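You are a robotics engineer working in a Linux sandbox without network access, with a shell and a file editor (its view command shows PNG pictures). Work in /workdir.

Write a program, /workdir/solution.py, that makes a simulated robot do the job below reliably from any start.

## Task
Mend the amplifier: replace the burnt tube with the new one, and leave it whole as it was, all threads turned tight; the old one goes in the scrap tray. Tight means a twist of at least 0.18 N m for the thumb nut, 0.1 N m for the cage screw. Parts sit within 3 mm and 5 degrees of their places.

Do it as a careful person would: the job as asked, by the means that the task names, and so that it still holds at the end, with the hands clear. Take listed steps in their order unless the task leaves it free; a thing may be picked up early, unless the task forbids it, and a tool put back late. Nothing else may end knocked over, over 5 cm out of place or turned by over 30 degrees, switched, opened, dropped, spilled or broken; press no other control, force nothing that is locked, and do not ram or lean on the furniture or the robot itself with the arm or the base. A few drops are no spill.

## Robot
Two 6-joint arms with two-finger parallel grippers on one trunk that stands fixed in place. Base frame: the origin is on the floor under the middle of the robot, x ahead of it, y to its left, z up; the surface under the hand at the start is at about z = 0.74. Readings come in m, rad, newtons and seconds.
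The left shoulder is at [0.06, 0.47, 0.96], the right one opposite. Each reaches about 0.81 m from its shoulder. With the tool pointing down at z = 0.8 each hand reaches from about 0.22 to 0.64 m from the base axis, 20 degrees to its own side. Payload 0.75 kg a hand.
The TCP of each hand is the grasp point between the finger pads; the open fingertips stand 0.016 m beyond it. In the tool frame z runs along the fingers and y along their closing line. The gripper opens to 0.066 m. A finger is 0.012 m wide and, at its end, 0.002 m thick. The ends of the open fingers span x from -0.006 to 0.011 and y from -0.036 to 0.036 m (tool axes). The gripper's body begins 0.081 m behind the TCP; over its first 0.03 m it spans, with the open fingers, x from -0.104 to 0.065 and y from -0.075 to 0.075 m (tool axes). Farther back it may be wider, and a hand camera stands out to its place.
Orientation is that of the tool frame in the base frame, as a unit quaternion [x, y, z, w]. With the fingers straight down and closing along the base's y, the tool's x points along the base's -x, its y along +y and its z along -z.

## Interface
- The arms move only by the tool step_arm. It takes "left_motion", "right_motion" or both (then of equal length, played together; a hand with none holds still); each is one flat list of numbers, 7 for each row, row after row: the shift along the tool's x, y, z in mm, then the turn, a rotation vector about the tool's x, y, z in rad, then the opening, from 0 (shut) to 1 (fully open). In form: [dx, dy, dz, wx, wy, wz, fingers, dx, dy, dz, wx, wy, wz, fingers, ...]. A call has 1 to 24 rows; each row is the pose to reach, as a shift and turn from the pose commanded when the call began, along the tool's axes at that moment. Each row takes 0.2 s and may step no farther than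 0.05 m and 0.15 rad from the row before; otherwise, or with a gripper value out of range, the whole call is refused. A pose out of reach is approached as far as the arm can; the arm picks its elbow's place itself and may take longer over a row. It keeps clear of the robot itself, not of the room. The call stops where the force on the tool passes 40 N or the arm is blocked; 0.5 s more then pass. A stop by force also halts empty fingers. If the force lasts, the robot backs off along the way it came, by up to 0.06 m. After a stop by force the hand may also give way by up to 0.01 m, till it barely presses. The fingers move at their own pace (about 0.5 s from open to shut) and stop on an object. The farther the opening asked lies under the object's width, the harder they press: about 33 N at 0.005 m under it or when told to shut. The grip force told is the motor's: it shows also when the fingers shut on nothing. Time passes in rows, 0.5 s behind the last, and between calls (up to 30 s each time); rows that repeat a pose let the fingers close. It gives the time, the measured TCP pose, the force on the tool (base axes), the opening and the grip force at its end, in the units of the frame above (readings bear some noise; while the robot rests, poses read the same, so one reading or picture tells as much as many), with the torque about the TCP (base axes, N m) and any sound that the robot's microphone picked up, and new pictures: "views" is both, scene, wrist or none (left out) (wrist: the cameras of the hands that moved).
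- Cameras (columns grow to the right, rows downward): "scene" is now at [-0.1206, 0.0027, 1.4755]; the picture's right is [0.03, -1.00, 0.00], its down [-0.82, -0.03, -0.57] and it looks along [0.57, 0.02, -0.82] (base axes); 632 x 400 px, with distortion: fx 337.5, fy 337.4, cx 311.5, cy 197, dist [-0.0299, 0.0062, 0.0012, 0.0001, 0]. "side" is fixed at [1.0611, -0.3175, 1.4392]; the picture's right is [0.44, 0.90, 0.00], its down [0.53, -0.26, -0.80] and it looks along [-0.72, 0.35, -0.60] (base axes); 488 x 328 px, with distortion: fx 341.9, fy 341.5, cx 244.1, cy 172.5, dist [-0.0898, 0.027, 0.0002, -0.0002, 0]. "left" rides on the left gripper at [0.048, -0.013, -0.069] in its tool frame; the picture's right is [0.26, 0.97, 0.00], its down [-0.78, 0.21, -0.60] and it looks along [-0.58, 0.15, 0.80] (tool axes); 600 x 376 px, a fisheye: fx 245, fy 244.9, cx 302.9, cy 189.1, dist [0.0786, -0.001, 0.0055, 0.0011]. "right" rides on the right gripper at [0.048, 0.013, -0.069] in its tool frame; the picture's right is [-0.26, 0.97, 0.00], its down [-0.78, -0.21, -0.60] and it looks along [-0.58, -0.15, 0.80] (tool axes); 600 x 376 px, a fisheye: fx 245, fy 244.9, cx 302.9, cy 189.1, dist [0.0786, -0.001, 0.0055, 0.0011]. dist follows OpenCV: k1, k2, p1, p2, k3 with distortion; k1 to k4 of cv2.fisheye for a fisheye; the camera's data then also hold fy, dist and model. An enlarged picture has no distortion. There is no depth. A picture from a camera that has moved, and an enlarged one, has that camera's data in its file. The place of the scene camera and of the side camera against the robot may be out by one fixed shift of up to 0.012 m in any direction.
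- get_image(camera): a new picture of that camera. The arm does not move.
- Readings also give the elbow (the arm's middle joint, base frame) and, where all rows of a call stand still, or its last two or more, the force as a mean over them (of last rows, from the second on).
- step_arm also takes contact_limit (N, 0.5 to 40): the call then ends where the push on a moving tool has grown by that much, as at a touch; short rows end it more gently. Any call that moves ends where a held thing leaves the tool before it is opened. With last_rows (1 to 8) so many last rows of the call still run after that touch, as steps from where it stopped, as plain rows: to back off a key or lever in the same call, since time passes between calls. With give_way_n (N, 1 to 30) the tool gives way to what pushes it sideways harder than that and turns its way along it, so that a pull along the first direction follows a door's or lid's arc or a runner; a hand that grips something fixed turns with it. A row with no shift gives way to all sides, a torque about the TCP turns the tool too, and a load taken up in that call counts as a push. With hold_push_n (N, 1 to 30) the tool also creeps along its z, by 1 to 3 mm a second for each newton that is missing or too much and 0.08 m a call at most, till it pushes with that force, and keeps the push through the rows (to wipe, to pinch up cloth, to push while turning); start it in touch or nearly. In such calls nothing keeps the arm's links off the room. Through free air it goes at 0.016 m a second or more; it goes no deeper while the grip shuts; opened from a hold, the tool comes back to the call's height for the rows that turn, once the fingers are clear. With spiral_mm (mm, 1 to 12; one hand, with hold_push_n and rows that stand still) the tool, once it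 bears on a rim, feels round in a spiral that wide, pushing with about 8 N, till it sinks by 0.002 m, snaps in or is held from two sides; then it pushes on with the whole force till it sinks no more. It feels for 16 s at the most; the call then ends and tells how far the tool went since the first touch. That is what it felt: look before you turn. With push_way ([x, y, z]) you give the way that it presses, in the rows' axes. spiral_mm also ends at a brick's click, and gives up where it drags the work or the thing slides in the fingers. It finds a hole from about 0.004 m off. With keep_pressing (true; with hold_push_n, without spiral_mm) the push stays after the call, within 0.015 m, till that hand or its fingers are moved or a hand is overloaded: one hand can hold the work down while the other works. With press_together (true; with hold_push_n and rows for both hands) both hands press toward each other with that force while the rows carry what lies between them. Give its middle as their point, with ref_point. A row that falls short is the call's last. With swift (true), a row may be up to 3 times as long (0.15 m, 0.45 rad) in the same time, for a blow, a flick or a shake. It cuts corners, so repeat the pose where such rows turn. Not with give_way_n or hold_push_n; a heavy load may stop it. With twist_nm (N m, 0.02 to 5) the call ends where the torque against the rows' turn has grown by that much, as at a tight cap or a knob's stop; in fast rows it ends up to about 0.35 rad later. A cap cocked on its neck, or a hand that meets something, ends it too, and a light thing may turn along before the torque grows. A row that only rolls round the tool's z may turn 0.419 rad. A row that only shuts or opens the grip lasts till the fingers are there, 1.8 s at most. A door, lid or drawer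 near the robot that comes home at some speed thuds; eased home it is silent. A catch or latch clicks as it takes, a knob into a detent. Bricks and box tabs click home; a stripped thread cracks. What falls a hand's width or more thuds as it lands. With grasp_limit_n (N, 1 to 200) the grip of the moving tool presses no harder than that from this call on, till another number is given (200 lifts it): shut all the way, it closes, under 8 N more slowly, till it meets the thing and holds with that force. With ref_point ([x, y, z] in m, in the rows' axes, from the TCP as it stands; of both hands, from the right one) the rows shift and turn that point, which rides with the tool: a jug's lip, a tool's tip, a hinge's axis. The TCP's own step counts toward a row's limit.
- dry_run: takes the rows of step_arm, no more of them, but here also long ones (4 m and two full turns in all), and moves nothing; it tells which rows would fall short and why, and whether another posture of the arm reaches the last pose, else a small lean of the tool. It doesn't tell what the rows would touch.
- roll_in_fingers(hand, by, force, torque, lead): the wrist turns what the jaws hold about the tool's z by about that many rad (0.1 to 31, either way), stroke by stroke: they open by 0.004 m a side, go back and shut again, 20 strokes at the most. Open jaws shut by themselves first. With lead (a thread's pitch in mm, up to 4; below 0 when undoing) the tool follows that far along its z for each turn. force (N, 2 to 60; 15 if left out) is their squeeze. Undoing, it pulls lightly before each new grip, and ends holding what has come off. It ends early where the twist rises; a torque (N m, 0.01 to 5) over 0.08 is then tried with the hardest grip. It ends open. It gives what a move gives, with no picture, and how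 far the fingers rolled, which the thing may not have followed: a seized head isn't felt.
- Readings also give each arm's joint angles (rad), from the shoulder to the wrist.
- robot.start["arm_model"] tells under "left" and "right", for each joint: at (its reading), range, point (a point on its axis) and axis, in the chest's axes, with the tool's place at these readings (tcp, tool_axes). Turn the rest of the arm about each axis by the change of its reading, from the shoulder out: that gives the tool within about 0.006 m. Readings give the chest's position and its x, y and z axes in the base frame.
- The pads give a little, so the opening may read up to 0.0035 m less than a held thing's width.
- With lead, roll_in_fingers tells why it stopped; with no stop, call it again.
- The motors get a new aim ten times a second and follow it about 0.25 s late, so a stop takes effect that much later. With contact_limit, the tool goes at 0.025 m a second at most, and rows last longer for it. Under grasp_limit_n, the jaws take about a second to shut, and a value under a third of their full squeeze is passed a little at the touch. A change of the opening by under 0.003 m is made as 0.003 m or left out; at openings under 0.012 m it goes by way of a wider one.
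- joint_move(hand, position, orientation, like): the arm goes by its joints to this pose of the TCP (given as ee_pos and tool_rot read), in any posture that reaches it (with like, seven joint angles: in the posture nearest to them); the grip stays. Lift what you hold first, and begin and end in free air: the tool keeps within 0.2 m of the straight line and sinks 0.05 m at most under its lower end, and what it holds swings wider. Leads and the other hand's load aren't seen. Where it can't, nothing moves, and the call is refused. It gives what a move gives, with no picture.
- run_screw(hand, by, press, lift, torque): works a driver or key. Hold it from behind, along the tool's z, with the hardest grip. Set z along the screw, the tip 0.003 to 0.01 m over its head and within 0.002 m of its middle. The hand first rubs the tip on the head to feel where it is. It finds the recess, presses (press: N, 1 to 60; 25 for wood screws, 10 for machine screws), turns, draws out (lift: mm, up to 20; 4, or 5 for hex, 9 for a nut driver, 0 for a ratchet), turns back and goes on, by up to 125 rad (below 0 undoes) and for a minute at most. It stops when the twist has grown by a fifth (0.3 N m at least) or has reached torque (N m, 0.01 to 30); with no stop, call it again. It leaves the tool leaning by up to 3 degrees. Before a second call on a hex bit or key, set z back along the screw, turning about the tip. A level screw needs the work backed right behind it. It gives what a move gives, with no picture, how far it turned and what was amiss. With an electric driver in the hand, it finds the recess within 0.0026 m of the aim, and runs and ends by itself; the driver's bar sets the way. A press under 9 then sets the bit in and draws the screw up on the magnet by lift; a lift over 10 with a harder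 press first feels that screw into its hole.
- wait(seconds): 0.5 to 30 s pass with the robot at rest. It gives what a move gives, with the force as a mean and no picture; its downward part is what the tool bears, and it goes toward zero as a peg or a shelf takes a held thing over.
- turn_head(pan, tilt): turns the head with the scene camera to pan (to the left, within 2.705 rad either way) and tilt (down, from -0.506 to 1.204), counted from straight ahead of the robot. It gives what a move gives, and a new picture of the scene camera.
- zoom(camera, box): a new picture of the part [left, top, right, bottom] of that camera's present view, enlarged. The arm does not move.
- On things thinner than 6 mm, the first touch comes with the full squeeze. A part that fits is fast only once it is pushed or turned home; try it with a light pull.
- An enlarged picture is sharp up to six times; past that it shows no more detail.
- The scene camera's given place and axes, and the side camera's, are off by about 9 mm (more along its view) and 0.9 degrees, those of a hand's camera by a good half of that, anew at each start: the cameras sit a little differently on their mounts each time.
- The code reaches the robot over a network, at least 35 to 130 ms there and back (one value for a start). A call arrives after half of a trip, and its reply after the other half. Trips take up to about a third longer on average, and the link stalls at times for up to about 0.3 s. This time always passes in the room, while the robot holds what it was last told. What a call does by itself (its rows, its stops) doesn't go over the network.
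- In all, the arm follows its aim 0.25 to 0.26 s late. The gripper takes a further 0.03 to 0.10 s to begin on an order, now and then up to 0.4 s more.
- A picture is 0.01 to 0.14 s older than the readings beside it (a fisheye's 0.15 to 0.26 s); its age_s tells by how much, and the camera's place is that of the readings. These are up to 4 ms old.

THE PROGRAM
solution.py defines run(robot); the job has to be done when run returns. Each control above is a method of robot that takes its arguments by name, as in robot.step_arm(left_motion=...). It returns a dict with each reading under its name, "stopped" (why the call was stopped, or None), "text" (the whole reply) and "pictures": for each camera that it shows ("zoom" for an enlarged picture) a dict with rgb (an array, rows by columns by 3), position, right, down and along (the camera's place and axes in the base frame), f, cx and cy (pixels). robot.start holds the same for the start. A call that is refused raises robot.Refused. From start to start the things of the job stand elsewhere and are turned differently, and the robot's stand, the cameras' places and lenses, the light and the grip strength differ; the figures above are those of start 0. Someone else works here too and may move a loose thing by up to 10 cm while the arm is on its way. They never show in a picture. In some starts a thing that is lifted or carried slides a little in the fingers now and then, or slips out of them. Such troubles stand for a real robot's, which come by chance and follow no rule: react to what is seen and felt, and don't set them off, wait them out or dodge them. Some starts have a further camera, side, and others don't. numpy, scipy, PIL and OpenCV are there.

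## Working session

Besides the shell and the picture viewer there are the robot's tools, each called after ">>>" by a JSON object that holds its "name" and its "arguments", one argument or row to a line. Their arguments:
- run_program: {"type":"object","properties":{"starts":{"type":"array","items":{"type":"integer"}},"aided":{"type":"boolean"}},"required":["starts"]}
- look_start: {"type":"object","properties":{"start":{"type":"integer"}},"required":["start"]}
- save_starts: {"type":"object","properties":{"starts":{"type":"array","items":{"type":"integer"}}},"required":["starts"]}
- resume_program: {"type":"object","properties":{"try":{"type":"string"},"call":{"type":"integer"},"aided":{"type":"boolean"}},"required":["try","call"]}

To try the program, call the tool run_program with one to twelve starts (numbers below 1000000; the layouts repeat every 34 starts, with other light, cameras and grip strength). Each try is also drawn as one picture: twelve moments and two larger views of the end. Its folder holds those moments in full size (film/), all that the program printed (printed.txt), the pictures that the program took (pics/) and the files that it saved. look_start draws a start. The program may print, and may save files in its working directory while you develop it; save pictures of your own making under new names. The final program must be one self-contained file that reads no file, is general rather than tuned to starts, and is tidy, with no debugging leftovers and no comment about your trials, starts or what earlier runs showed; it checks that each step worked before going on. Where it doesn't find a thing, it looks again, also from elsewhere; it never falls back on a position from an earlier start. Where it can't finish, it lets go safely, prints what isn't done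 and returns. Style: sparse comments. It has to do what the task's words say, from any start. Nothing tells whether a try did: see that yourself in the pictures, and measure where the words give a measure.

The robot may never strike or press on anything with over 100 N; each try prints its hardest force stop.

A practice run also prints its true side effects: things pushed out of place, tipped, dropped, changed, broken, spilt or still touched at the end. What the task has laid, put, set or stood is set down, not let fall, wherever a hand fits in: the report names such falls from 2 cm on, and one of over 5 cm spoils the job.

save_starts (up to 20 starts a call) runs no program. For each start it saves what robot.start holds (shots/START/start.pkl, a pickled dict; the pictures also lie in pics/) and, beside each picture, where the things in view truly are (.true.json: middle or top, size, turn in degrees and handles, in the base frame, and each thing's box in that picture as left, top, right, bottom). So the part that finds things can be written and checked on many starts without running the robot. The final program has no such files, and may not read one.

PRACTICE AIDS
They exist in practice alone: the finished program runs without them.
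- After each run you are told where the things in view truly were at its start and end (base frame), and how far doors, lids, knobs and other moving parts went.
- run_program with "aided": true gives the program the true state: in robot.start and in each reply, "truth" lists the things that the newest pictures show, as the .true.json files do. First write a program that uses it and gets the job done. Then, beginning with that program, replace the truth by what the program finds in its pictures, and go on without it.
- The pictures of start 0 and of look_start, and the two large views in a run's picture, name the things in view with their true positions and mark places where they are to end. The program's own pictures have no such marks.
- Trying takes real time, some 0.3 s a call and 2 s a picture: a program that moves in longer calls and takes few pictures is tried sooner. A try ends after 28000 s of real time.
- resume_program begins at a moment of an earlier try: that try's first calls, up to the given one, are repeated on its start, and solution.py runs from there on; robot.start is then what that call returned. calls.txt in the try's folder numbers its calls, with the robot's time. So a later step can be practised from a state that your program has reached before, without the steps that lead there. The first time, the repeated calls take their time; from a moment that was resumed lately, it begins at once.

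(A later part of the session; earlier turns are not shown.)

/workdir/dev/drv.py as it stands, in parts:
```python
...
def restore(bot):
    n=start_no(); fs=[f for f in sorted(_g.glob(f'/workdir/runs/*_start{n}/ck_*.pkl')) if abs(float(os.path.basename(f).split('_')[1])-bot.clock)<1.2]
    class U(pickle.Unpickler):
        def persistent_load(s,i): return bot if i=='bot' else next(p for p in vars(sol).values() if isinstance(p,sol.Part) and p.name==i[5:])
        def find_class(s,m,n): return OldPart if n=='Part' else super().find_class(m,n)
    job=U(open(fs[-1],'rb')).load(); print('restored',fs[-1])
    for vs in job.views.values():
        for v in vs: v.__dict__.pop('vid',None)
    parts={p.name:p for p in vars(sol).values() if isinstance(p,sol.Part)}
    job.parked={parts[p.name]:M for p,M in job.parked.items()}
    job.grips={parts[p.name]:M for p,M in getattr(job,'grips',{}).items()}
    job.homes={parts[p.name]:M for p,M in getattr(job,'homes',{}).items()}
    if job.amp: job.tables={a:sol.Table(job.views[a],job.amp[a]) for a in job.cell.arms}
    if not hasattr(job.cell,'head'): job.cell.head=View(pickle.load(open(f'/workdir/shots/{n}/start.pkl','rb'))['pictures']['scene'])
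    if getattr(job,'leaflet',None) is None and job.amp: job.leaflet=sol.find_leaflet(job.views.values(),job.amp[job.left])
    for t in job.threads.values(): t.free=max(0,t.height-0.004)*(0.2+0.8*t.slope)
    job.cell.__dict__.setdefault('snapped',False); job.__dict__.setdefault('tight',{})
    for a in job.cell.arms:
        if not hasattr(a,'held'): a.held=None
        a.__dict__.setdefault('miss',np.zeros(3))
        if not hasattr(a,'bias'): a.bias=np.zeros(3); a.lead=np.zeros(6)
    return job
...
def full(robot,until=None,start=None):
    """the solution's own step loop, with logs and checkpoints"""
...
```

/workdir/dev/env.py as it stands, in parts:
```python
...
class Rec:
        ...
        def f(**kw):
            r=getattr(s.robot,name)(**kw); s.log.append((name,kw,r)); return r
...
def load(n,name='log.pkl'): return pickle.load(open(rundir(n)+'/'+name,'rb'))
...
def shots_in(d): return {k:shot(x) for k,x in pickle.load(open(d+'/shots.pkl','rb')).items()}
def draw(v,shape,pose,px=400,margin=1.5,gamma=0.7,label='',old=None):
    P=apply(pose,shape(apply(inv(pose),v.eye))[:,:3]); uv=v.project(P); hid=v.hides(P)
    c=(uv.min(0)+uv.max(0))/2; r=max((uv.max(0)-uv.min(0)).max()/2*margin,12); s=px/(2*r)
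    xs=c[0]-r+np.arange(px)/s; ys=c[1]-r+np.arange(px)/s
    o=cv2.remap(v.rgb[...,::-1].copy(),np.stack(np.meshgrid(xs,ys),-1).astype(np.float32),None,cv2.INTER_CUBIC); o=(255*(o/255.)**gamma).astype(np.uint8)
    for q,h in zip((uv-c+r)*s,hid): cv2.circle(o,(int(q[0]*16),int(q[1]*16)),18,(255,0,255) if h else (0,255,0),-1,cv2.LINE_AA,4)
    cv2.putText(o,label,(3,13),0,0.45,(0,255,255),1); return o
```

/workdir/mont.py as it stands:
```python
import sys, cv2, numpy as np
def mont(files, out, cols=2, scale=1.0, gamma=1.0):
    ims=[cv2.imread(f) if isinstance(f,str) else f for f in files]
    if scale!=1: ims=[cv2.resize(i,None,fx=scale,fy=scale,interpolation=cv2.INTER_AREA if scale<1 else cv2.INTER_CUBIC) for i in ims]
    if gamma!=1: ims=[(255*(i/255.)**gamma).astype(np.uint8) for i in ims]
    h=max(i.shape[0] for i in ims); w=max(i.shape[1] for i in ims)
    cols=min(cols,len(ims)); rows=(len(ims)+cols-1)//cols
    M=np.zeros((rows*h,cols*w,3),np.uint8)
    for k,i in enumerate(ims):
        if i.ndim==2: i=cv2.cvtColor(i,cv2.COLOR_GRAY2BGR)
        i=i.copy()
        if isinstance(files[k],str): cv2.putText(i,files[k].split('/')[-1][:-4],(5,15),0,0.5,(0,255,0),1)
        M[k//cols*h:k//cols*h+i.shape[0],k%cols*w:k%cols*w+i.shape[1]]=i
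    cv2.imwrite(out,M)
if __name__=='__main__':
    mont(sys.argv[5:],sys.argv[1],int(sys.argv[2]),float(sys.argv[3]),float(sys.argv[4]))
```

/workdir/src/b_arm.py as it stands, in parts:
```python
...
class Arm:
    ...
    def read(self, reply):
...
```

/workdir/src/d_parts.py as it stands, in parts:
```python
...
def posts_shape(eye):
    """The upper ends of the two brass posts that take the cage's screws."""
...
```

```bash
cd /workdir; sed -n '100,130p' dev/drv.py | cut -c1-240; sed -i "s/^NAMES=.*/NAMES=['cal','amp','u0','u1','cageoff','p0','nutoff','p1','baroff','which','scrap','p2','new','p3','baron','nuton','nuttight','p4','cageon','d0','d1']/; s/job.cell.__dict__.setdefault('snapped',False);/job.cell.__dict__.setdefault('snapped',False); job.__dict__.setdefault('posts',None);/" dev/drv.py; cat > solution.py <<'E'
exec(open('/workdir/dev/drv.py').read())
def run(robot): full(robot,start='p0',until='p0')
E
for n in 589 582 565; do grep -n "wait" runs/090_start$n/log.txt | sed -n 5p | cut -c1-40; done
```

```text
    if 'part' not in job.__dict__:
        job.part=None; job.cell.fallen=None; job.done+=job.done>7
        for k in ('head_error','deck','burnt'): job.__dict__.setdefault(k,None)
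    if start is not None: job.done=NAMES.index(start)
    if bot.clock>0:
        for a in job.cell.arms: a.read(robot.start)
    try:
        for k,(text,step) in enumerate(job.steps()):
            if k<job.done: continue
            note('=====',NAMES[k])
            if not job.attempt(text,step): print('GAVE UP at',NAMES[k]); break
            job.done=k+1; job.cell.call('wait',seconds=0.5); save(job,bot,NAMES[k]); line.append(f'{NAMES[k]}@{bot.n}')
            if NAMES[k] in SNAPS: snap(job,NAMES[k],job.amp[job.left][:3,3]-Z*0.07,0.17,SNAPS[NAMES[k]])
            if NAMES[k]==until: break
        if until is None: job.attempt('empty',job.empty_hands); job.attempt('clear',job.clear_hands)
    except Exception as e:
        tb=traceback.extract_tb(e.__traceback__); print('FAILED',repr(e),[f'{f.name}:{f.lineno}' for f in tb[1:]])
        try:
            job.cell.call('wait',seconds=1.0); r=job.cell.call('get_image',camera='scene'); cv2.imwrite('fail.png',r['pictures']['scene']['rgb'][...,::-1])
        except Exception as e: print(e)
    finally:
        print(line[-1:],f't={bot.clock:.0f} n={bot.n} real={time.time()-t0:.0f} cpu={time.process_time():.0f}')
        pickle.dump(SHOTS,open('shots.pkl','wb')); pickle.dump(FITS,open('fits.pkl','wb'))
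SNAPS={}
1285:193 387.6 wait  
1262:181 353.8 wait  
1251:176 350.5 wait  
```

>>> {"name": "resume_program", "arguments": {
  "try": "090_start589",
  "call": 193
}}

```text
start 589: the program ran to its end; ended at 395 s after 4 calls; force stops 0; side effects: none; picture: runs/091_start589/film.png
truly, at the start (base frame, m): tube retainer bar middle [0.409, -0.016, 0.879], turned -90.0 degrees; tube cage middle [0.409, -0.04, 0.873], turned -90.0 degrees; rectifier tube middle [0.409, -0.106, 0.838], turned -90.0 degrees; tube middle [0.409, -0.052, 0.842], turned -90.0 degrees; tube middle [0.284, -0.078, 0.755], turned 104.0 degrees; thumb nut middle [0.409, -0.016, 0.893], turned -90.0 degrees; cage screw middle [0.409, 0.068, 0.916], turned -90.0 degrees; cage screw middle [0.409, -0.148, 0.916], turned -90.0 degrees; burnt tube middle [0.409, 0.02, 0.842], turned -90.0 degrees; scrap top [0.414, -0.411, 0.744], turned -58.0 degrees; cross screwdriver middle [0.46, -0.255, 0.755], turned 0.0 degrees; tube power amplifier middle [0.445, -0.04, 0.829], turned -90.0 degrees; scrap tray middle [0.414, -0.411, 0.756], turned -58.0 degrees; leaflet middle [0.704, -0.029, 0.873], turned -82.0 degrees
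truly, at the end (base frame, m): tube retainer bar middle [0.409, -0.016, 0.879], turned -90.0 degrees; tube cage middle [0.417, 0.328, 0.817], turned 0.0 degrees; rectifier tube middle [0.409, -0.106, 0.838], turned -90.0 degrees; tube middle [0.409, -0.052, 0.842], turned -90.0 degrees; tube middle [0.284, -0.078, 0.755], turned 104.0 degrees; thumb nut middle [0.409, -0.016, 0.893], turned -90.0 degrees; cage screw middle [0.309, 0.328, 0.86], turned 140.0 degrees; burnt tube middle [0.409, 0.02, 0.842], turned -90.0 degrees; scrap top [0.414, -0.411, 0.744], turned -58.0 degrees; scrap tray middle [0.414, -0.411, 0.756], turned -58.0 degrees; cross screwdriver middle [0.46, -0.255, 0.755], turned 0.0 degrees
restored /workdir/runs/090_start589/ck_387.6_cageoff.pkl
['p0@4'] t=395 n=4 real=6 cpu=2
```

>>> {"name": "resume_program", "arguments": {
  "try": "090_start582",
  "call": 181
}}

```text
start 582: the program ran to its end; ended at 360 s after 4 calls; force stops 0; side effects: none; picture: runs/092_start582/film.png
truly, at the start (base frame, m): tube retainer bar middle [0.336, 0.172, 0.879], turned -45.0 degrees; tube cage middle [0.353, 0.155, 0.873], turned -45.0 degrees; rectifier tube middle [0.4, 0.108, 0.838], turned -45.0 degrees; tube middle [0.361, 0.146, 0.842], turned -45.0 degrees; tube middle [0.339, 0.005, 0.755], turned 88.0 degrees; thumb nut middle [0.336, 0.172, 0.893], turned -45.0 degrees; cage screw middle [0.276, 0.231, 0.916], turned -45.0 degrees; burnt tube middle [0.31, 0.197, 0.842], turned -45.0 degrees; scrap top [0.609, -0.059, 0.744], turned -55.0 degrees; tube power amplifier middle [0.378, 0.18, 0.829], turned -45.0 degrees; cross screwdriver middle [0.525, 0.034, 0.755], turned 48.0 degrees; scrap tray middle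 [0.609, -0.059, 0.756], turned -55.0 degrees
truly, at the end (base frame, m): tube retainer bar middle [0.336, 0.172, 0.879], turned -45.0 degrees; tube cage middle [0.361, 0.543, 0.817], turned 45.0 degrees; rectifier tube middle [0.4, 0.108, 0.838], turned -45.0 degrees; tube middle [0.361, 0.146, 0.842], turned -45.0 degrees; tube middle [0.339, 0.005, 0.755], turned 88.0 degrees; thumb nut middle [0.336, 0.172, 0.893], turned -45.0 degrees; cage screw middle [0.285, 0.467, 0.86], turned 176.0 degrees; burnt tube middle [0.31, 0.197, 0.842], turned -45.0 degrees; scrap top [0.609, -0.059, 0.744], turned -55.0 degrees; tube power amplifier middle [0.378, 0.18, 0.829], turned -45.0 degrees; leaflet middle [0.655, 0.282, 0.873], turned -35.0 degrees
restored /workdir/runs/090_start582/ck_353.8_cageoff.pkl
['p0@4'] t=360 n=4 real=6 cpu=2
```

```bash
cd /workdir; grep -h "posts" runs/091_start589/log.txt runs/092_start582/log.txt | cut -c1-170; cat > /tmp/t7.py <<'E'
exec(open('/workdir/dev/env.py').read())
rows=[]
for d in sys.argv[1:]:
    F=[f for f in pickle.load(open(d+'/fits.pkl','rb')) if f['name']=='posts_shape']; S=shots_in(d); f=max(F[-3:],key=lambda f:f['merit']); v=S[f['views'][0]]
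    half=lambda s: (lambda eye: (lambda r: r[r[:,0]*s>0])(posts_shape(eye)))
    rows.append(np.hstack([cv2.resize(v.rgb[...,::-1],(510,320))]+[draw(v,half(s),f['pose'],320,1.3) for s in(-1,1)]))
cv2.imwrite('v/a.png',np.vstack(rows))
E
rm -f v/a.png; python /tmp/t7.py runs/091_start589 runs/092_start582
```

```text
# fit0 posts_shape v=1 at [408.2 -38.5 919.7] moved [-1.  -0.1  0. ] [0.  0.  0.1] merit 0.72
# fit1 posts_shape v=1 at [408.1 -38.5 919.7] moved [-1.1 -0.1  0. ] [0.  0.  0.1] merit 0.72
# fit2 posts_shape v=1 at [408.1 -38.5 919.7] moved [-1.1 -0.1  0. ] [0.  0.  0.1] merit 0.72
# posts 0.72 [[-1.14, -0.12], [-0.83, -0.12]]
# fit0 posts_shape v=1 at [347.6 151.7 917.8] moved [-0.6 -0.6  0. ] [0. 0. 0.] merit 0.74
# fit1 posts_shape v=1 at [347.6 151.7 917.8] moved [-0.5 -0.5  0. ] [0.  0.  0.1] merit 0.74
# fit2 posts_shape v=1 at [347.6 151.6 917.8] moved [-0.5 -0.7  0. ] [0.  0.  0.1] merit 0.74
# posts 0.74 [[-0.61, -0.63], [-0.51, -0.53]]
```

View /workdir/v/a.png

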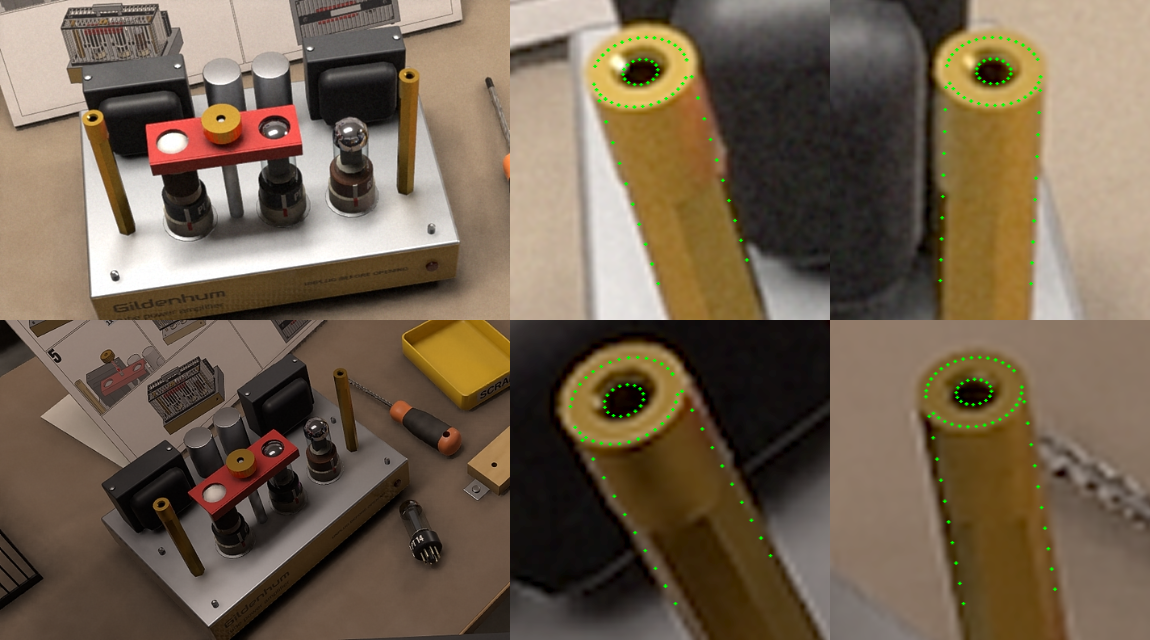

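```bash
cd /workdir && ls && wc -l src/*.py && cat build.py && cat dev/drv.py && cat solution.py
```

```text
__pycache__
build.py
dev
mont.py
old
pics
runs
shots
solution.py
src
start0
v
   278 src/a_geom.py
   395 src/b_arm.py
    76 src/c_calib.py
   121 src/d_fit.py
   129 src/d_parts.py
   214 src/e_find.py
   117 src/f_thread.py
  1001 src/g_job.py
    12 src/h_run.py
  2343 total
import glob,re,sys
s=''.join(open(f).read() for f in sorted(glob.glob('/workdir/src/[a-y]_*.py')))
s=''.join(l for l in s.splitlines(True) if not l.strip().startswith('note('))
assert 'note(' not in s
out=sys.argv[1] if len(sys.argv)>1 else '/workdir/solution.py'
open(out,'w').write(s); compile(s,out,'exec'); print(out,len(s.splitlines()),'lines')
# development driver: logs, overlays, checkpoints
exec(open('/workdir/dev/env.py').read())
import traceback, inspect, io
class Bot:
    def __init__(s,robot): s.robot=robot; s.start=robot.start; s.Refused=robot.Refused; s.n=0; s.clock=robot.start['clock']; s.last=robot.start; s.job=None; s.truth={}
    def __getattr__(s,name):
        def f(**kw):
            r=getattr(s.robot,name)(**kw); s.n+=1; s.clock=r.get('clock',s.clock); s.last=r
            for t in r.get('truth') or []: s.truth.setdefault(t['name'],[]); s.truth[t['name']]=[x for x in s.truth[t['name']] if x[0]==s.n]+[(s.n,t)]
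            who=[f.function for f in inspect.stack(0)[2:8] if '/src/' in f.filename and f.function not in ('play','drive','call')][:3]
            if name=='step_arm':
                for a in s.job.cell.arms:
                    if a.side+'_motion' in kw:
                        a.read(r); LOG.write(f"{s.n} {s.clock:.1f} {a.side[0]} {'<'.join(who)} n={len(kw[a.side+'_motion'])//7} tip={(apply(a.pose,TIPS)*1000).round(1)} tilt={np.degrees(a.pose[:2,2]).round(1)} q6={a.q[5]:.3f} bend={a.q[2]-a.chain.straight:.2f} w={a.width*1000:.1f} sq={a.squeeze:.0f} F={np.array(r[a.side+'_ft_force'])} {extra(r)}\n")
            else: LOG.write(f"{s.n} {s.clock:.1f} {name} {'<'.join(who)} {extra(r)[:200] if name not in ('zoom','get_image') else ''}\n")
            LOG.flush()
            return r
        return f
def note(*a):
    if a[0]=='TROUBLE':
        tb=traceback.extract_tb(a[1].__traceback__); a=(*a,type(a[1]).__name__,[f'{f.name}:{f.lineno}' for f in tb[1:]]); print('   at call',BOT.n,a[2:])
    LOG.write('# '+' '.join(str(x) for x in a)+'\n')
_fit=sol.fit; FITS=[]
def fit_logged(shape,pose,views,shifts,turns=(0,0,0),grain=0.2,**k):
    M,q=_fit(shape,pose,views,shifts,turns,grain,**k); g=gap(pose,M); name=getattr(shape,'__name__','shape'); i=len(FITS)
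    if name=='<lambda>' or (name=='head_shape' and shifts[0]<5): return M,q
    quiet=name in ('cage_frame_shape','cage_face_shape')
    if not quiet: note(f'fit{i} {name} v={len(views)} at {(M[:3,3]*1000).round(1)} moved {(g[:3]*1000).round(1)} {np.degrees(g[3:]).round(1)} merit {q:.2f}')
    for j,v in enumerate(views[:3]):
        try: cv2.imwrite(f'f/{i:03d}_{j}.jpg',draw(v,shape,M,300,label=f'{i} {name[:-6]} {q:.2f}'))
        except Exception as e: note('draw',e)
    for v in views:
        if not hasattr(v,'vid'): v.vid=len(SHOTS); keep(v.vid,v)
    FITS.append(dict(name=name,guess=pose,pose=M,merit=q,views=[v.vid for v in views],shifts=shifts,turns=turns,grain=grain))
    return M,q
_place=sol.Arm.place
def place_logged(self,*a,**k):
    m=_place(self,*a,**k); LOG.write(f'#   miss {(m*1000).round(1)} bias {(self.bias*1000).round(1)}\n'); return m
sol.Arm.place=place_logged
sol.fit=fit_logged; sol.note=note
def save(job,bot,name):
    class P(pickle.Pickler):
        def persistent_id(s,o): return 'bot' if o is bot else ('part:'+o.name if isinstance(o,sol.Part) else None)
    for vs in job.views.values():
        for v in vs: v.cache={}; v.__dict__.pop('fingers',None)
    with open(f'ck_{bot.clock:.1f}_{name}.pkl','wb') as f: P(f).dump(job)
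class OldPart: pass
def restore(bot):
    n=start_no(); fs=[f for f in sorted(_g.glob(f'/workdir/runs/*_start{n}/ck_*.pkl')) if abs(float(os.path.basename(f).split('_')[1])-bot.clock)<1.2]
    class U(pickle.Unpickler):
        def persistent_load(s,i): return bot if i=='bot' else next(p for p in vars(sol).values() if isinstance(p,sol.Part) and p.name==i[5:])
        def find_class(s,m,n): return OldPart if n=='Part' else super().find_class(m,n)
    job=U(open(fs[-1],'rb')).load(); print('restored',fs[-1])
    for vs in job.views.values():
        for v in vs: v.__dict__.pop('vid',None)
    parts={p.name:p for p in vars(sol).values() if isinstance(p,sol.Part)}
    job.parked={parts[p.name]:M for p,M in job.parked.items()}
    job.grips={parts[p.name]:M for p,M in getattr(job,'grips',{}).items()}
    job.homes={parts[p.name]:M for p,M in getattr(job,'homes',{}).items()}
    if job.amp: job.tables={a:sol.Table(job.views[a],job.amp[a]) for a in job.cell.arms}
    if not hasattr(job.cell,'head'): job.cell.head=View(pickle.load(open(f'/workdir/shots/{n}/start.pkl','rb'))['pictures']['scene'])
    if getattr(job,'leaflet',None) is None and job.amp: job.leaflet=sol.find_leaflet(job.views.values(),job.amp[job.left])
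    for t in job.threads.values(): t.free=max(0,t.height-0.004)*(0.2+0.8*t.slope)
    job.cell.__dict__.setdefault('snapped',False); job.__dict__.setdefault('posts',None); job.__dict__.setdefault('tight',{})
    for a in job.cell.arms:
        if not hasattr(a,'held'): a.held=None
        a.__dict__.setdefault('miss',np.zeros(3))
        if not hasattr(a,'bias'): a.bias=np.zeros(3); a.lead=np.zeros(6)
    return job
def stages(robot,names,after=None):
    global LOG,BOT
    LOG=open('log.txt','w'); os.makedirs('f',exist_ok=True); bot=BOT=Bot(robot); t0=time.time()
    job=bot.job=restore(bot) if bot.clock>0 else sol.Job(bot)
    try:
        for name in names:
            label=name if isinstance(name,str) else name.__name__
            note('=====',label); getattr(job,name)() if isinstance(name,str) else name(job)
            job.cell.call('wait',seconds=0.5); save(job,bot,label); print(f'{label} ok t={bot.clock:.0f} n={bot.n} real={time.time()-t0:.0f}')
    except Exception as e:
        tb=traceback.extract_tb(e.__traceback__); print('FAILED',repr(e),f't={bot.clock:.0f} n={bot.n}',[f'{f.name}:{f.lineno}' for f in tb[1:]])
    finally:
        pickle.dump(SHOTS,open('shots.pkl','wb')); pickle.dump(FITS,open('fits.pkl','wb'))
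def snap(job,tag,point=None,radius=0.16,names=()):
    """scene-camera picture (enlarged round a point) and the truth of named things"""
    cell=job.cell; os.makedirs('s',exist_ok=True)
    if not hasattr(job,'scene'): job.scene=View(pickle.load(open(f'/workdir/shots/{start_no()%34}/start.pkl','rb'))['pictures']['scene'])
    lens=job.scene; uv=lens.project(np.array(point)+radius*np.vstack([lens.pose[:3,:2].T*[[1],[0.7]],-lens.pose[:3,:2].T*[[1],[0.7]]]))
    r=cell.call('zoom',camera='scene',box=[int(v) for v in (*uv.min(0).clip(0),*np.minimum(uv.max(0),lens.size))]); cv2.imwrite(f's/{tag}.jpg',(255*(r['pictures']['zoom']['rgb'][...,::-1]/255.)**0.7).astype(np.uint8))
    note('snap',tag,[(t['name'],t['centre'],t['yaw'],t['tilt']) for t in r.get('truth') or [] if t['name'] in names])
def hand(job,arm,tag,names=()):
    os.makedirs('s',exist_ok=True); r=job.cell.call('get_image',camera=arm.side); v=View(r['pictures'][arm.side],arm); keep(tag,v)
    cv2.imwrite(f's/{tag}.jpg',(255*(v.rgb[...,::-1]/255.)**0.7).astype(np.uint8))
    note('hand',tag,[(t['name'],t['centre'],t['yaw'],t['tilt']) for t in r.get('truth') or [] if t['name'] in names]); return v
NAMES=['cal','amp','u0','u1','cageoff','p0','nutoff','p1','baroff','which','scrap','p2','new','p3','baron','nuton','nuttight','p4','cageon','d0','d1']
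def full(robot,until=None,start=None):
    """the solution's own step loop, with logs and checkpoints"""
    global LOG,BOT
    LOG=open('log.txt','w'); os.makedirs('f',exist_ok=True); bot=BOT=Bot(robot); t0=time.time()
    job=bot.job=restore(bot) if bot.clock>0 else sol.Job(bot); job.__dict__.setdefault('done',0); line=[]
    if 'part' not in job.__dict__:
        job.part=None; job.cell.fallen=None; job.done+=job.done>7
        for k in ('head_error','deck','burnt'): job.__dict__.setdefault(k,None)
    if start is not None: job.done=NAMES.index(start)
    if bot.clock>0:
        for a in job.cell.arms: a.read(robot.start)
    try:
        for k,(text,step) in enumerate(job.steps()):
            if k<job.done: continue
            note('=====',NAMES[k])
            if not job.attempt(text,step): print('GAVE UP at',NAMES[k]); break
            job.done=k+1; job.cell.call('wait',seconds=0.5); save(job,bot,NAMES[k]); line.append(f'{NAMES[k]}@{bot.n}')
            if NAMES[k] in SNAPS: snap(job,NAMES[k],job.amp[job.left][:3,3]-Z*0.07,0.17,SNAPS[NAMES[k]])
            if NAMES[k]==until: break
        if until is None: job.attempt('empty',job.empty_hands); job.attempt('clear',job.clear_hands)
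    except Exception as e:
        tb=traceback.extract_tb(e.__traceback__); print('FAILED',repr(e),[f'{f.name}:{f.lineno}' for f in tb[1:]])
        try:
            job.cell.call('wait',seconds=1.0); r=job.cell.call('get_image',camera='scene'); cv2.imwrite('fail.png',r['pictures']['scene']['rgb'][...,::-1])
        except Exception as e: print(e)
    finally:
        print(line[-1:],f't={bot.clock:.0f} n={bot.n} real={time.time()-t0:.0f} cpu={time.process_time():.0f}')
        pickle.dump(SHOTS,open('shots.pkl','wb')); pickle.dump(FITS,open('fits.pkl','wb'))
SNAPS={}
exec(open('/workdir/dev/drv.py').read())
def run(robot): full(robot,start='p0',until='p0')
```

```bash
cd /workdir && diff -r old/src_090 src | head -200
```

```text
diff -r old/src_090/d_parts.py src/d_parts.py
55a56,65
> def posts_shape(eye):
>     """The upper ends of the two brass posts that take the cage's screws."""
>     parts = []
>     for post in POSTS:
>         rows = np.vstack([ring(6, -2, YELLOW, facing=-eye), ring(6, -2, facing=eye), ring(2.2, -2, DARK, count=16),
>                           walls(6, -40, -5, eye - post[:3, 3], YELLOW, 10)])
>         parts.append(rows + np.pad(post[:3, 3], (0, 9)))
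>     return np.vstack(parts)
> 
> 
diff -r old/src_090/g_job.py src/g_job.py
26c26
<         self.leaflet = self.deck = self.burnt = self.white = self.plugged = self.part = self.holes = self.heads = self.front = None
---
>         self.leaflet = self.deck = self.burnt = self.white = self.plugged = self.part = self.holes = self.heads = self.front = self.posts = None
79a80,97
>     def follow_amp(self):
>         """If the bare posts show that the amplifier has been nudged since the first look, move all that is known of it along."""
>         self.clear_hands()
>         amp = self.amp[self.left]
>         view, (before, clear) = self.front_view(amp), self.posts or (amp, 0.0)
>         fits = [fit(posts_shape, before, [view], (reach, reach, 0), (0, 0, reach / 3), 0.4) for reach in (2, 6, 15)]
>         seen, merit = fits[int(np.argmax([merit - 0.02 * k for k, (_, merit) in enumerate(fits)]))]
>         move = seen @ inv(before)
>         note('posts', round(merit, 2), ((apply(move, self.holes) - self.holes)[:, :2] * 1000).round(2).tolist())
>         if self.posts is None:
>             self.posts = seen, merit
>         elif merit > 0.7 * clear and norm(apply(move, self.holes) - self.holes).max() > 0.7 * MM:
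>             self.posts, self.deck, self.holes = (seen, clear), move @ self.deck, apply(move, self.holes)
>             self.amp, self.tight = ({key: move @ pose for key, pose in known.items()} for known in (self.amp, self.tight))
>             self.homes = {part: (move @ pose, *more) for part, (pose, *more) in self.homes.items()}
>             for thread in self.threads.values():
>                 thread.seat = apply(move, thread.seat)
> 
879,881c897,902
<             for force in (9, 12, 15, 18, 21):
<                 if not (self.cell.snapped or self.cell.cut):
<                     arm.push(force, foot, hold=1)
---
>             for force in (9, 12, 15, 18, 21, 24):
>                 if self.cell.snapped:
>                     break
>                 arm.push(force, foot, hold=1)
>                 if self.cell.cut:
>                     break
936a958,959
>         follow = ('see whether the amplifier has moved', self.follow_amp)
>         take_off = lambda part: (f'take the {part.name} off', partial(self.take_off, part))
939,942c962,965
<                 *[(f'take the {part.name} off', partial(self.take_off, part)) for part in (CAGE, NUT, BAR)],
<                 ('tell which tube is burnt', self.find_burnt), ('put the burnt tube in the scrap tray', self.scrap_burnt),
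<                 ('plug the new tube in', self.fit_new), ('put the retainer bar back', self.bar_on),
<                 ('put the thumb nut back', self.nut_on), ('tighten the thumb nut', self.do_nut), ('put the cage back', self.cage_on),
---
>                 take_off(CAGE), follow, take_off(NUT), follow, take_off(BAR),
>                 ('tell which tube is burnt', self.find_burnt), ('put the burnt tube in the scrap tray', self.scrap_burnt), follow,
>                 ('plug the new tube in', self.fit_new), follow, ('put the retainer bar back', self.bar_on),
>                 ('put the thumb nut back', self.nut_on), ('tighten the thumb nut', self.do_nut), follow, ('put the cage back', self.cage_on),
```

```bash
cd /workdir && sed -n 1,140p src/g_job.py
```

```text
# ---------------------------------------------------------------- the job

# Left-hand poses (x, y, yaw) for a look over the table; the right hand mirrors them.
SURVEY_POSES = [(0.44, 0.42, -2.2), (0.44, 0.24, -1.2), (0.30, 0.10, -2.4), (0.26, 0.12, -0.9), (0.27, 0.26, -0.3), (0.27, 0.42, 0.5)]
HIGH = 0.98
ROBOT = box(shift(0, 0, TABLE), (310, 1200, 280), (0, 0, 0))
SCREW, GLASS, BASE = 0.011, 0.026, 0.033
SPARE = {True: 0.016, False: 0.028}  # how much wider than a part the fingers open, for its usual grip and for others
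END_VIEW = frame(rot(Y * 0.35) @ down(np.pi), (0.22, -0.02, 0.05))

# Where a tube changes hands, and the tool's poses on it: over its top, and across its base.
MEETING = frame(rot(-X * np.pi / 4), (0.28, 0, 1.0))
END_GRIP = frame(DOWN, Z * 0.046) @ shift(-0.003, 0, -TIP)
PADS = np.array([0.0023, 0, 0.005])
SIDE_GRIP = frame(np.c_[Z, X, Y], Z * 0.009) @ shift(*-PADS)
TUBE_POINTS = np.vstack([ring(radius, z, count=12)[:, :3] for radius, z in ((4, -14), (10, -10), (16.5, 0), (16.5, 18), (13, 61), (9, 70), (0, 74))])


class Job:
    def __init__(self, robot):
        self.cell = Cell(robot)
        self.left, self.right = self.cell.arms
        self.views, self.amp, self.tables, self.threads, self.tight, self.grips, self.homes, self.parked = ({} for _ in range(8))
        self.leaflet = self.deck = self.burnt = self.white = self.plugged = self.part = self.holes = self.heads = self.front = self.posts = None
        self.head_error = self.end_error = np.eye(4)

    # ------------------------------------------------------------ getting to know the place

    def calibrate(self):
        cell, views = self.cell, []
        for arm in cell.arms:
            cell.anchor(arm, arm.q + arm.sag(arm.q))
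        for k in range(len(CALIBRATION_POSES)):
            paths = {}
            for arm, index in zip(cell.arms, (k, k - 7)):
                x, y, z, yaw, *lean = CALIBRATION_POSES[index]
                paths[arm] = arm.route(frame(down(arm.sign * yaw, (arm.sign * lean[0], lean[1], 0)), (x, arm.sign * y, z)))
            cell.play(paths, hold=3)
            for arm in cell.arms:
                if arm.adrift:
                    cell.anchor(arm, arm.q + arm.sag(arm.q))
                views.append(cell.look(arm))
        self.views = {arm: [view for view in views if view.owner is arm] for arm in cell.arms}
        masks = {arm: own_parts(own) for arm, own in self.views.items()}
        if fit_errors(cell.arms, views, pair_up(views, [features(view, masks[view.owner]) for view in views])) < 1500:
            raise Trouble('the pictures have too little in common')

    def rest(self, arm):
        arm.travel(frame(down(-0.5 * arm.sign), (0.3, 0.38 * arm.sign, 1.06)), HIGH + 0.03)

    def survey(self, arm):
        """New pictures of a hand's side of the table."""
        self.rest(self.right if arm is self.left else self.left)
        if arm.held is None:
            arm.set_grip(OPEN)
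        views = []
        for x, y, yaw in SURVEY_POSES:
            upright = down(arm.sign * yaw)
            arm.travel(arm.leaned(frame(rot(upright[:, 1] * 0.3) @ upright, (x, arm.sign * y, 1.05))), HIGH + 0.03, hold=2)
            views.append(self.cell.look(arm))
        if arm.held is None:
            self.views[arm] = views
        return views

    def find_amp(self):
        amp, merit = find_cage(self.views[self.left] + self.views[self.right], STRAP)
        if merit < 0.04:
            for arm in self.cell.arms:
                self.survey(arm)
            raise Trouble('the amplifier is not in sight')
        for arm in self.cell.arms:
            views = facing(self.views[arm], amp[:3, 3], 6)
            self.amp[arm] = fit(cage_shape, amp, views, (6, 6, 5), (0, 0, 2), 0.7)[0] if len(views) > 1 else amp
            self.tables[arm] = Table(self.views[arm], self.amp[arm])
        self.leaflet = find_leaflet(self.views.values(), amp)
        self.note_seat()

    def follow_amp(self):
        """If the bare posts show that the amplifier has been nudged since the first look, move all that is known of it along."""
        self.clear_hands()
        amp = self.amp[self.left]
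        view, (before, clear) = self.front_view(amp), self.posts or (amp, 0.0)
        fits = [fit(posts_shape, before, [view], (reach, reach, 0), (0, 0, reach / 3), 0.4) for reach in (2, 6, 15)]
        seen, merit = fits[int(np.argmax([merit - 0.02 * k for k, (_, merit) in enumerate(fits)]))]
        move = seen @ inv(before)
        note('posts', round(merit, 2), ((apply(move, self.holes) - self.holes)[:, :2] * 1000).round(2).tolist())
        if self.posts is None:
            self.posts = seen, merit
        elif merit > 0.7 * clear and norm(apply(move, self.holes) - self.holes).max() > 0.7 * MM:
            self.posts, self.deck, self.holes = (seen, clear), move @ self.deck, apply(move, self.holes)
            self.amp, self.tight = ({key: move @ pose for key, pose in known.items()} for known in (self.amp, self.tight))
            self.homes = {part: (move @ pose, *more) for part, (pose, *more) in self.homes.items()}
            for thread in self.threads.values():
                thread.seat = apply(move, thread.seat)

    def look_round(self, arm, shape, guess, top, radius):
        """Find a round part from above, from sides that cancel the camera's own error."""
        point, views = apply(guess, Z * top * MM), []
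        for roll in arm.three_rolls():
            hover = arm.over(point + Z * 0.022, roll)
            if views:
                arm.roll(roll, hold=1)
            elif norm((hover - arm.pose)[:2, 3]) < 0.02:
                arm.go(arm.rolled(hover, arm.q[5]))
                arm.roll(roll, hold=1)
            else:
                arm.travel(hover, HIGH, hold=2)
            views.append(self.cell.zoom(arm, point, radius + 6 * MM))
        pose, merit = sight(shape, guess, views, 6, top)
        return pose if merit > (0.36 if shape is screw_shape else 0.2) else None

    # ------------------------------------------------------------ screws

    def thread_of(self, post):
        """Bring the better placed hand over a screw."""
        rise = self.threads[post].rise if post in self.threads else 0.0
        lean = lambda arm: norm(arm.leaned(frame(DOWN, (self.amp[arm] @ POSTS[post])[:3, 3] + TIPS))[:2, 2]) + 1e-3 * (arm.sign > 0) * (2 * post - 1)
        arm = min(self.cell.arms, key=lean)
        self.rest(self.right if arm is self.left else self.left)
        for attempt in range(5):
            arm.set_grip(0.04)
            head = self.look_round(arm, screw_shape, self.amp[arm] @ POSTS[post] @ shift(0, 0, rise), 4, 0.008)
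            note('head', None if head is None else (head - self.tight.get(post, head))[:3, 3] * 1000)
            if head is not None and norm((head - self.tight.setdefault(post, head))[:2, 3]) < 1.6 * MM:
                break
            if rise < 0.005 or attempt == 4:
                raise Trouble('a cage screw does not stand in its hole')
            for roll in (-0.8, 0.8):
                self.threads[post].stand_up(roll + 0.6 * attempt - 0.9)
        thread = self.threads[post] = Thread(arm, head[:3, 3] - Z * rise, SCREW, 0.004, rise)
        thread.feel_seat()
        return thread

    def undo_screw(self, post, spare=0.4):
        thread = self.thread_of(post)
        thread.undo(TURNS + spare - thread.rise / PITCH)
        self.check_rise(thread, screw_shape, self.tight[post], TURNS * PITCH)
```

```bash
cd /workdir && sed -n 860,1001p src/g_job.py; cat src/h_run.py
```

```text
                misses.append([local[:3, 3] @ across, local[:3, 2] @ across, local[2, 3]])
                strip = np.log(view.sample(view.grey, view.project(apply(tube, wall))) + 14)
                lighter = np.sort(strip - np.maximum(np.roll(strip, 8, 1), np.roll(strip, -8, 1)), 0)[1]
                line += (lighter - 0.35).clip(0) * (outward @ front - 0.45).clip(0)
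        if len(rows) < 5 or not line.any():
            raise Trouble('the key line of the tube is not in sight')
        offset, slant, _ = np.linalg.lstsq(rows, misses, rcond=None)[0].T
        note('misses', (np.array(misses) * 1000).round(1).tolist(), offset * 1000, np.degrees(slant), line.argmax() * 2, line[line > 0])
        key = (line * (outward @ outward[line.argmax()] > 0.96)) @ outward
        arm.held = arm.held @ spun(frame(rot(swing(Z, [*slant[:2], 1])), (*offset[:2], np.median(misses, 0)[2])), -key)

    def hand_to_left(self):
        """Get the new tube into the left hand so that it can be plugged in."""
        self.present(self.right)
        grip = None
        for _ in range(4):
            self.take_by_top(grip)
            self.withdraw(self.right, 0.045)
            self.inspect_tube()
            held = self.left.held
            note('room', self.seat_room(inv(held)), np.degrees(norm(held[:2, 2])), apply(held, Z * 0.048))
            if self.seat_room(inv(held)) > 0.005 and norm(held[:2, 2]) < 0.06 and norm(apply(held, Z * 0.048) - (0.003, 0, 0.014)) < 0.007:
                return
            grip = self.seat_grip()
            self.left.roll(self.left.need(spun(self.left.pose, MEETING[:3, 0]))[5])
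            self.take_by_base()
            self.withdraw(self.left, 0.045)
        raise Trouble('the new tube does not sit well in the fingers')

    def plug_tube(self):
        """Push the left hand's tube into the socket; tells whether it snapped home."""
        arm, socket = self.left, self.deck @ SOCKETS[self.burnt]
        pose, foot = socket @ inv(arm.held), arm.held[:3, 3]
        self.rest(self.right)
        arm.travel(moved(pose, Z * 0.05), HIGH, step=0.02)
        self.cell.snapped = False
        if self.insert(arm, pose, foot, 0.014) < 0.0085:
            for force in (9, 12, 15, 18, 21, 24):
                if self.cell.snapped:
                    break
                arm.push(force, foot, hold=1)
                if self.cell.cut:
                    break
        self.plugged = self.cell.snapped
        if self.plugged:
            arm.push(0, foot)
            arm.let_go(GLASS + 0.012, 0.06)
        else:
            arm.go(moved(pose, Z * 0.05), step=0.008)
        return self.plugged

    def key_turn(self):
        """How far the head camera sees the plugged tube turned from the socket's mark."""
        socket = self.head_error @ self.deck @ SOCKETS[self.burnt]
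        for _ in range(2):
            seen, merit = fit(tube_key_shape, socket, [self.cell.zoom(None, apply(socket, Z * 0.01), 0.05)], (6, 6, 0), (0, 0, 12), 0.25)
            if merit > 0.6:
                break
            self.rest(self.left)
        note('key', np.degrees(gap(socket, seen)[5]), merit)
        return gap(socket, seen)[5] * (merit > 0.45)

    def scrap_burnt(self):
        arm = self.right
        if arm.held is None and self.left.held is None:
            if self.cell.fallen is None or self.tube_tops()[self.burnt] > 0.8 * self.white:
                self.pull_tube()
            else:
                views = self.views[arm]
                new = find_tube(self.table_in(arm, views, TABLE + 0.015), views, True)[0]
                tube, table = self.locate_tube(self.last_views(), lambda table: norm(table.xy - apply(new, Z * 0.03)[:2]) < 0.025)
                if table.at(table.tray * 1.0, apply(tube, Z * 0.03)[None])[0] > 0.5:
                    return
                self.take_up(tube, table)
        if self.left.held is not None:
            self.hand_to_right()
        self.scrap_tube()

    def fit_new(self):
        if not self.plugged:
            if self.left.held is not None:
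                self.hand_to_right()
            if self.right.held is None:
                self.pick_tube()
            self.hand_to_left()
        for _ in range(3):
            if not (self.plugged or self.plug_tube() or self.plug_tube()):
                break
            turn = self.key_turn()
            if abs(turn) < np.radians(2.8):
                return
            self.pull_tube()
            self.left.held = self.left.held @ frame(rot(Z * turn))
        raise Trouble('the new tube does not go into its socket the right way')

    # ------------------------------------------------------------ the whole job

    def steps(self):
        follow = ('see whether the amplifier has moved', self.follow_amp)
        take_off = lambda part: (f'take the {part.name} off', partial(self.take_off, part))
        return [('calibrate the arms', self.calibrate), ('find the amplifier', self.find_amp),
                ('undo the left cage screw', partial(self.undo_screw, 0)), ('undo the right cage screw', partial(self.undo_screw, 1)),
                take_off(CAGE), follow, take_off(NUT), follow, take_off(BAR),
                ('tell which tube is burnt', self.find_burnt), ('put the burnt tube in the scrap tray', self.scrap_burnt), follow,
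                ('plug the new tube in', self.fit_new), follow, ('put the retainer bar back', self.bar_on),
                ('put the thumb nut back', self.nut_on), ('tighten the thumb nut', self.do_nut), follow, ('put the cage back', self.cage_on),
                ('tighten the left cage screw', partial(self.do_screw, 0)), ('tighten the right cage screw', partial(self.do_screw, 1))]

    def attempt(self, text, step, tries=5):
        self.cell.fallen = None
        for again in range(tries):
            try:
                if again:
                    self.back_off()
                step()
                return True
            except Exception as trouble:
                print(f'{text}: {trouble}')
                note('TROUBLE', trouble)
        return False

    def back_off(self):
        """Draw empty hands back along their fingers, and lift what the others hold unless it is stuck."""
        for arm in sorted(self.cell.arms, key=lambda arm: arm.held is not None):
            if arm.held is not None and arm.height() < HIGH:
                start = arm.height()
                self.cell.play({arm: arm.route(arm.raised(arm.pose, 0.04), step=0.008)})
                if self.cell.cut and arm.height() < start + 0.01:
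                    arm.held = None
            if arm.held is None and arm.height() < 1.04:
                arm.set_grip(max(arm.width + 0.012, 0.03))
                arm.go(arm.leaned(arm.pose @ shift(0, 0, -0.04), 0.22), step=0.012)

    def empty_hands(self):
        if self.left.held is not None:
            self.park(self.part) if self.part else self.hand_to_right()
        if self.right.held is not None:
            self.lay_down(BASE)

    def clear_hands(self):
        for arm in self.cell.arms:
            self.rest(arm)


def run(robot):
    job = Job(robot)
    steps = job.steps()
    while steps and job.attempt(*steps[0]):
        steps.pop(0)
    if steps:
        job.attempt('draw back', job.back_off, 1)
        job.attempt('set down what the hands hold', job.empty_hands)
    job.attempt('clear the hands', job.clear_hands)
    print('Not done: ' + '; '.join(text for text, _ in steps) if steps else 'The amplifier is mended.')
```

```bash
cd /workdir && sed -i 's/ring(6, -2, YELLOW, facing=-eye), ring(6, -2, facing=eye)/ring(6.4, -2, YELLOW, facing=-eye), ring(6.4, -2, facing=eye)/; s/walls(6, -40, -5, eye - post/walls(6.4, -40, -5, eye - post/' src/d_parts.py && sed -n 50,66p src/d_parts.py && cat /tmp/t7.py
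```

```text
    last = 9 if half > out else 3.5
    bars = [edge((x + s, out - 1.5, -16) @ axes, (x + s, out - 1.5, -104) @ axes, s * axes[0], DARK, 7)
            for x in np.arange(-last, last + 1) * BARS for s in (1, -1)]
    return np.vstack([cage_frame_shape(eye), *bars])


def posts_shape(eye):
    """The upper ends of the two brass posts that take the cage's screws."""
    parts = []
    for post in POSTS:
        rows = np.vstack([ring(6.4, -2, YELLOW, facing=-eye), ring(6.4, -2, facing=eye), ring(2.2, -2, DARK, count=16),
                          walls(6.4, -40, -5, eye - post[:3, 3], YELLOW, 10)])
        parts.append(rows + np.pad(post[:3, 3], (0, 9)))
    return np.vstack(parts)


def nut_shape(eye):
exec(open('/workdir/dev/env.py').read())
rows=[]
for d in sys.argv[1:]:
    F=[f for f in pickle.load(open(d+'/fits.pkl','rb')) if f['name']=='posts_shape']; S=shots_in(d); f=max(F[-3:],key=lambda f:f['merit']); v=S[f['views'][0]]
    half=lambda s: (lambda eye: (lambda r: r[r[:,0]*s>0])(posts_shape(eye)))
    rows.append(np.hstack([cv2.resize(v.rgb[...,::-1],(510,320))]+[draw(v,half(s),f['pose'],320,1.3) for s in(-1,1)]))
cv2.imwrite('v/a.png',np.vstack(rows))
```

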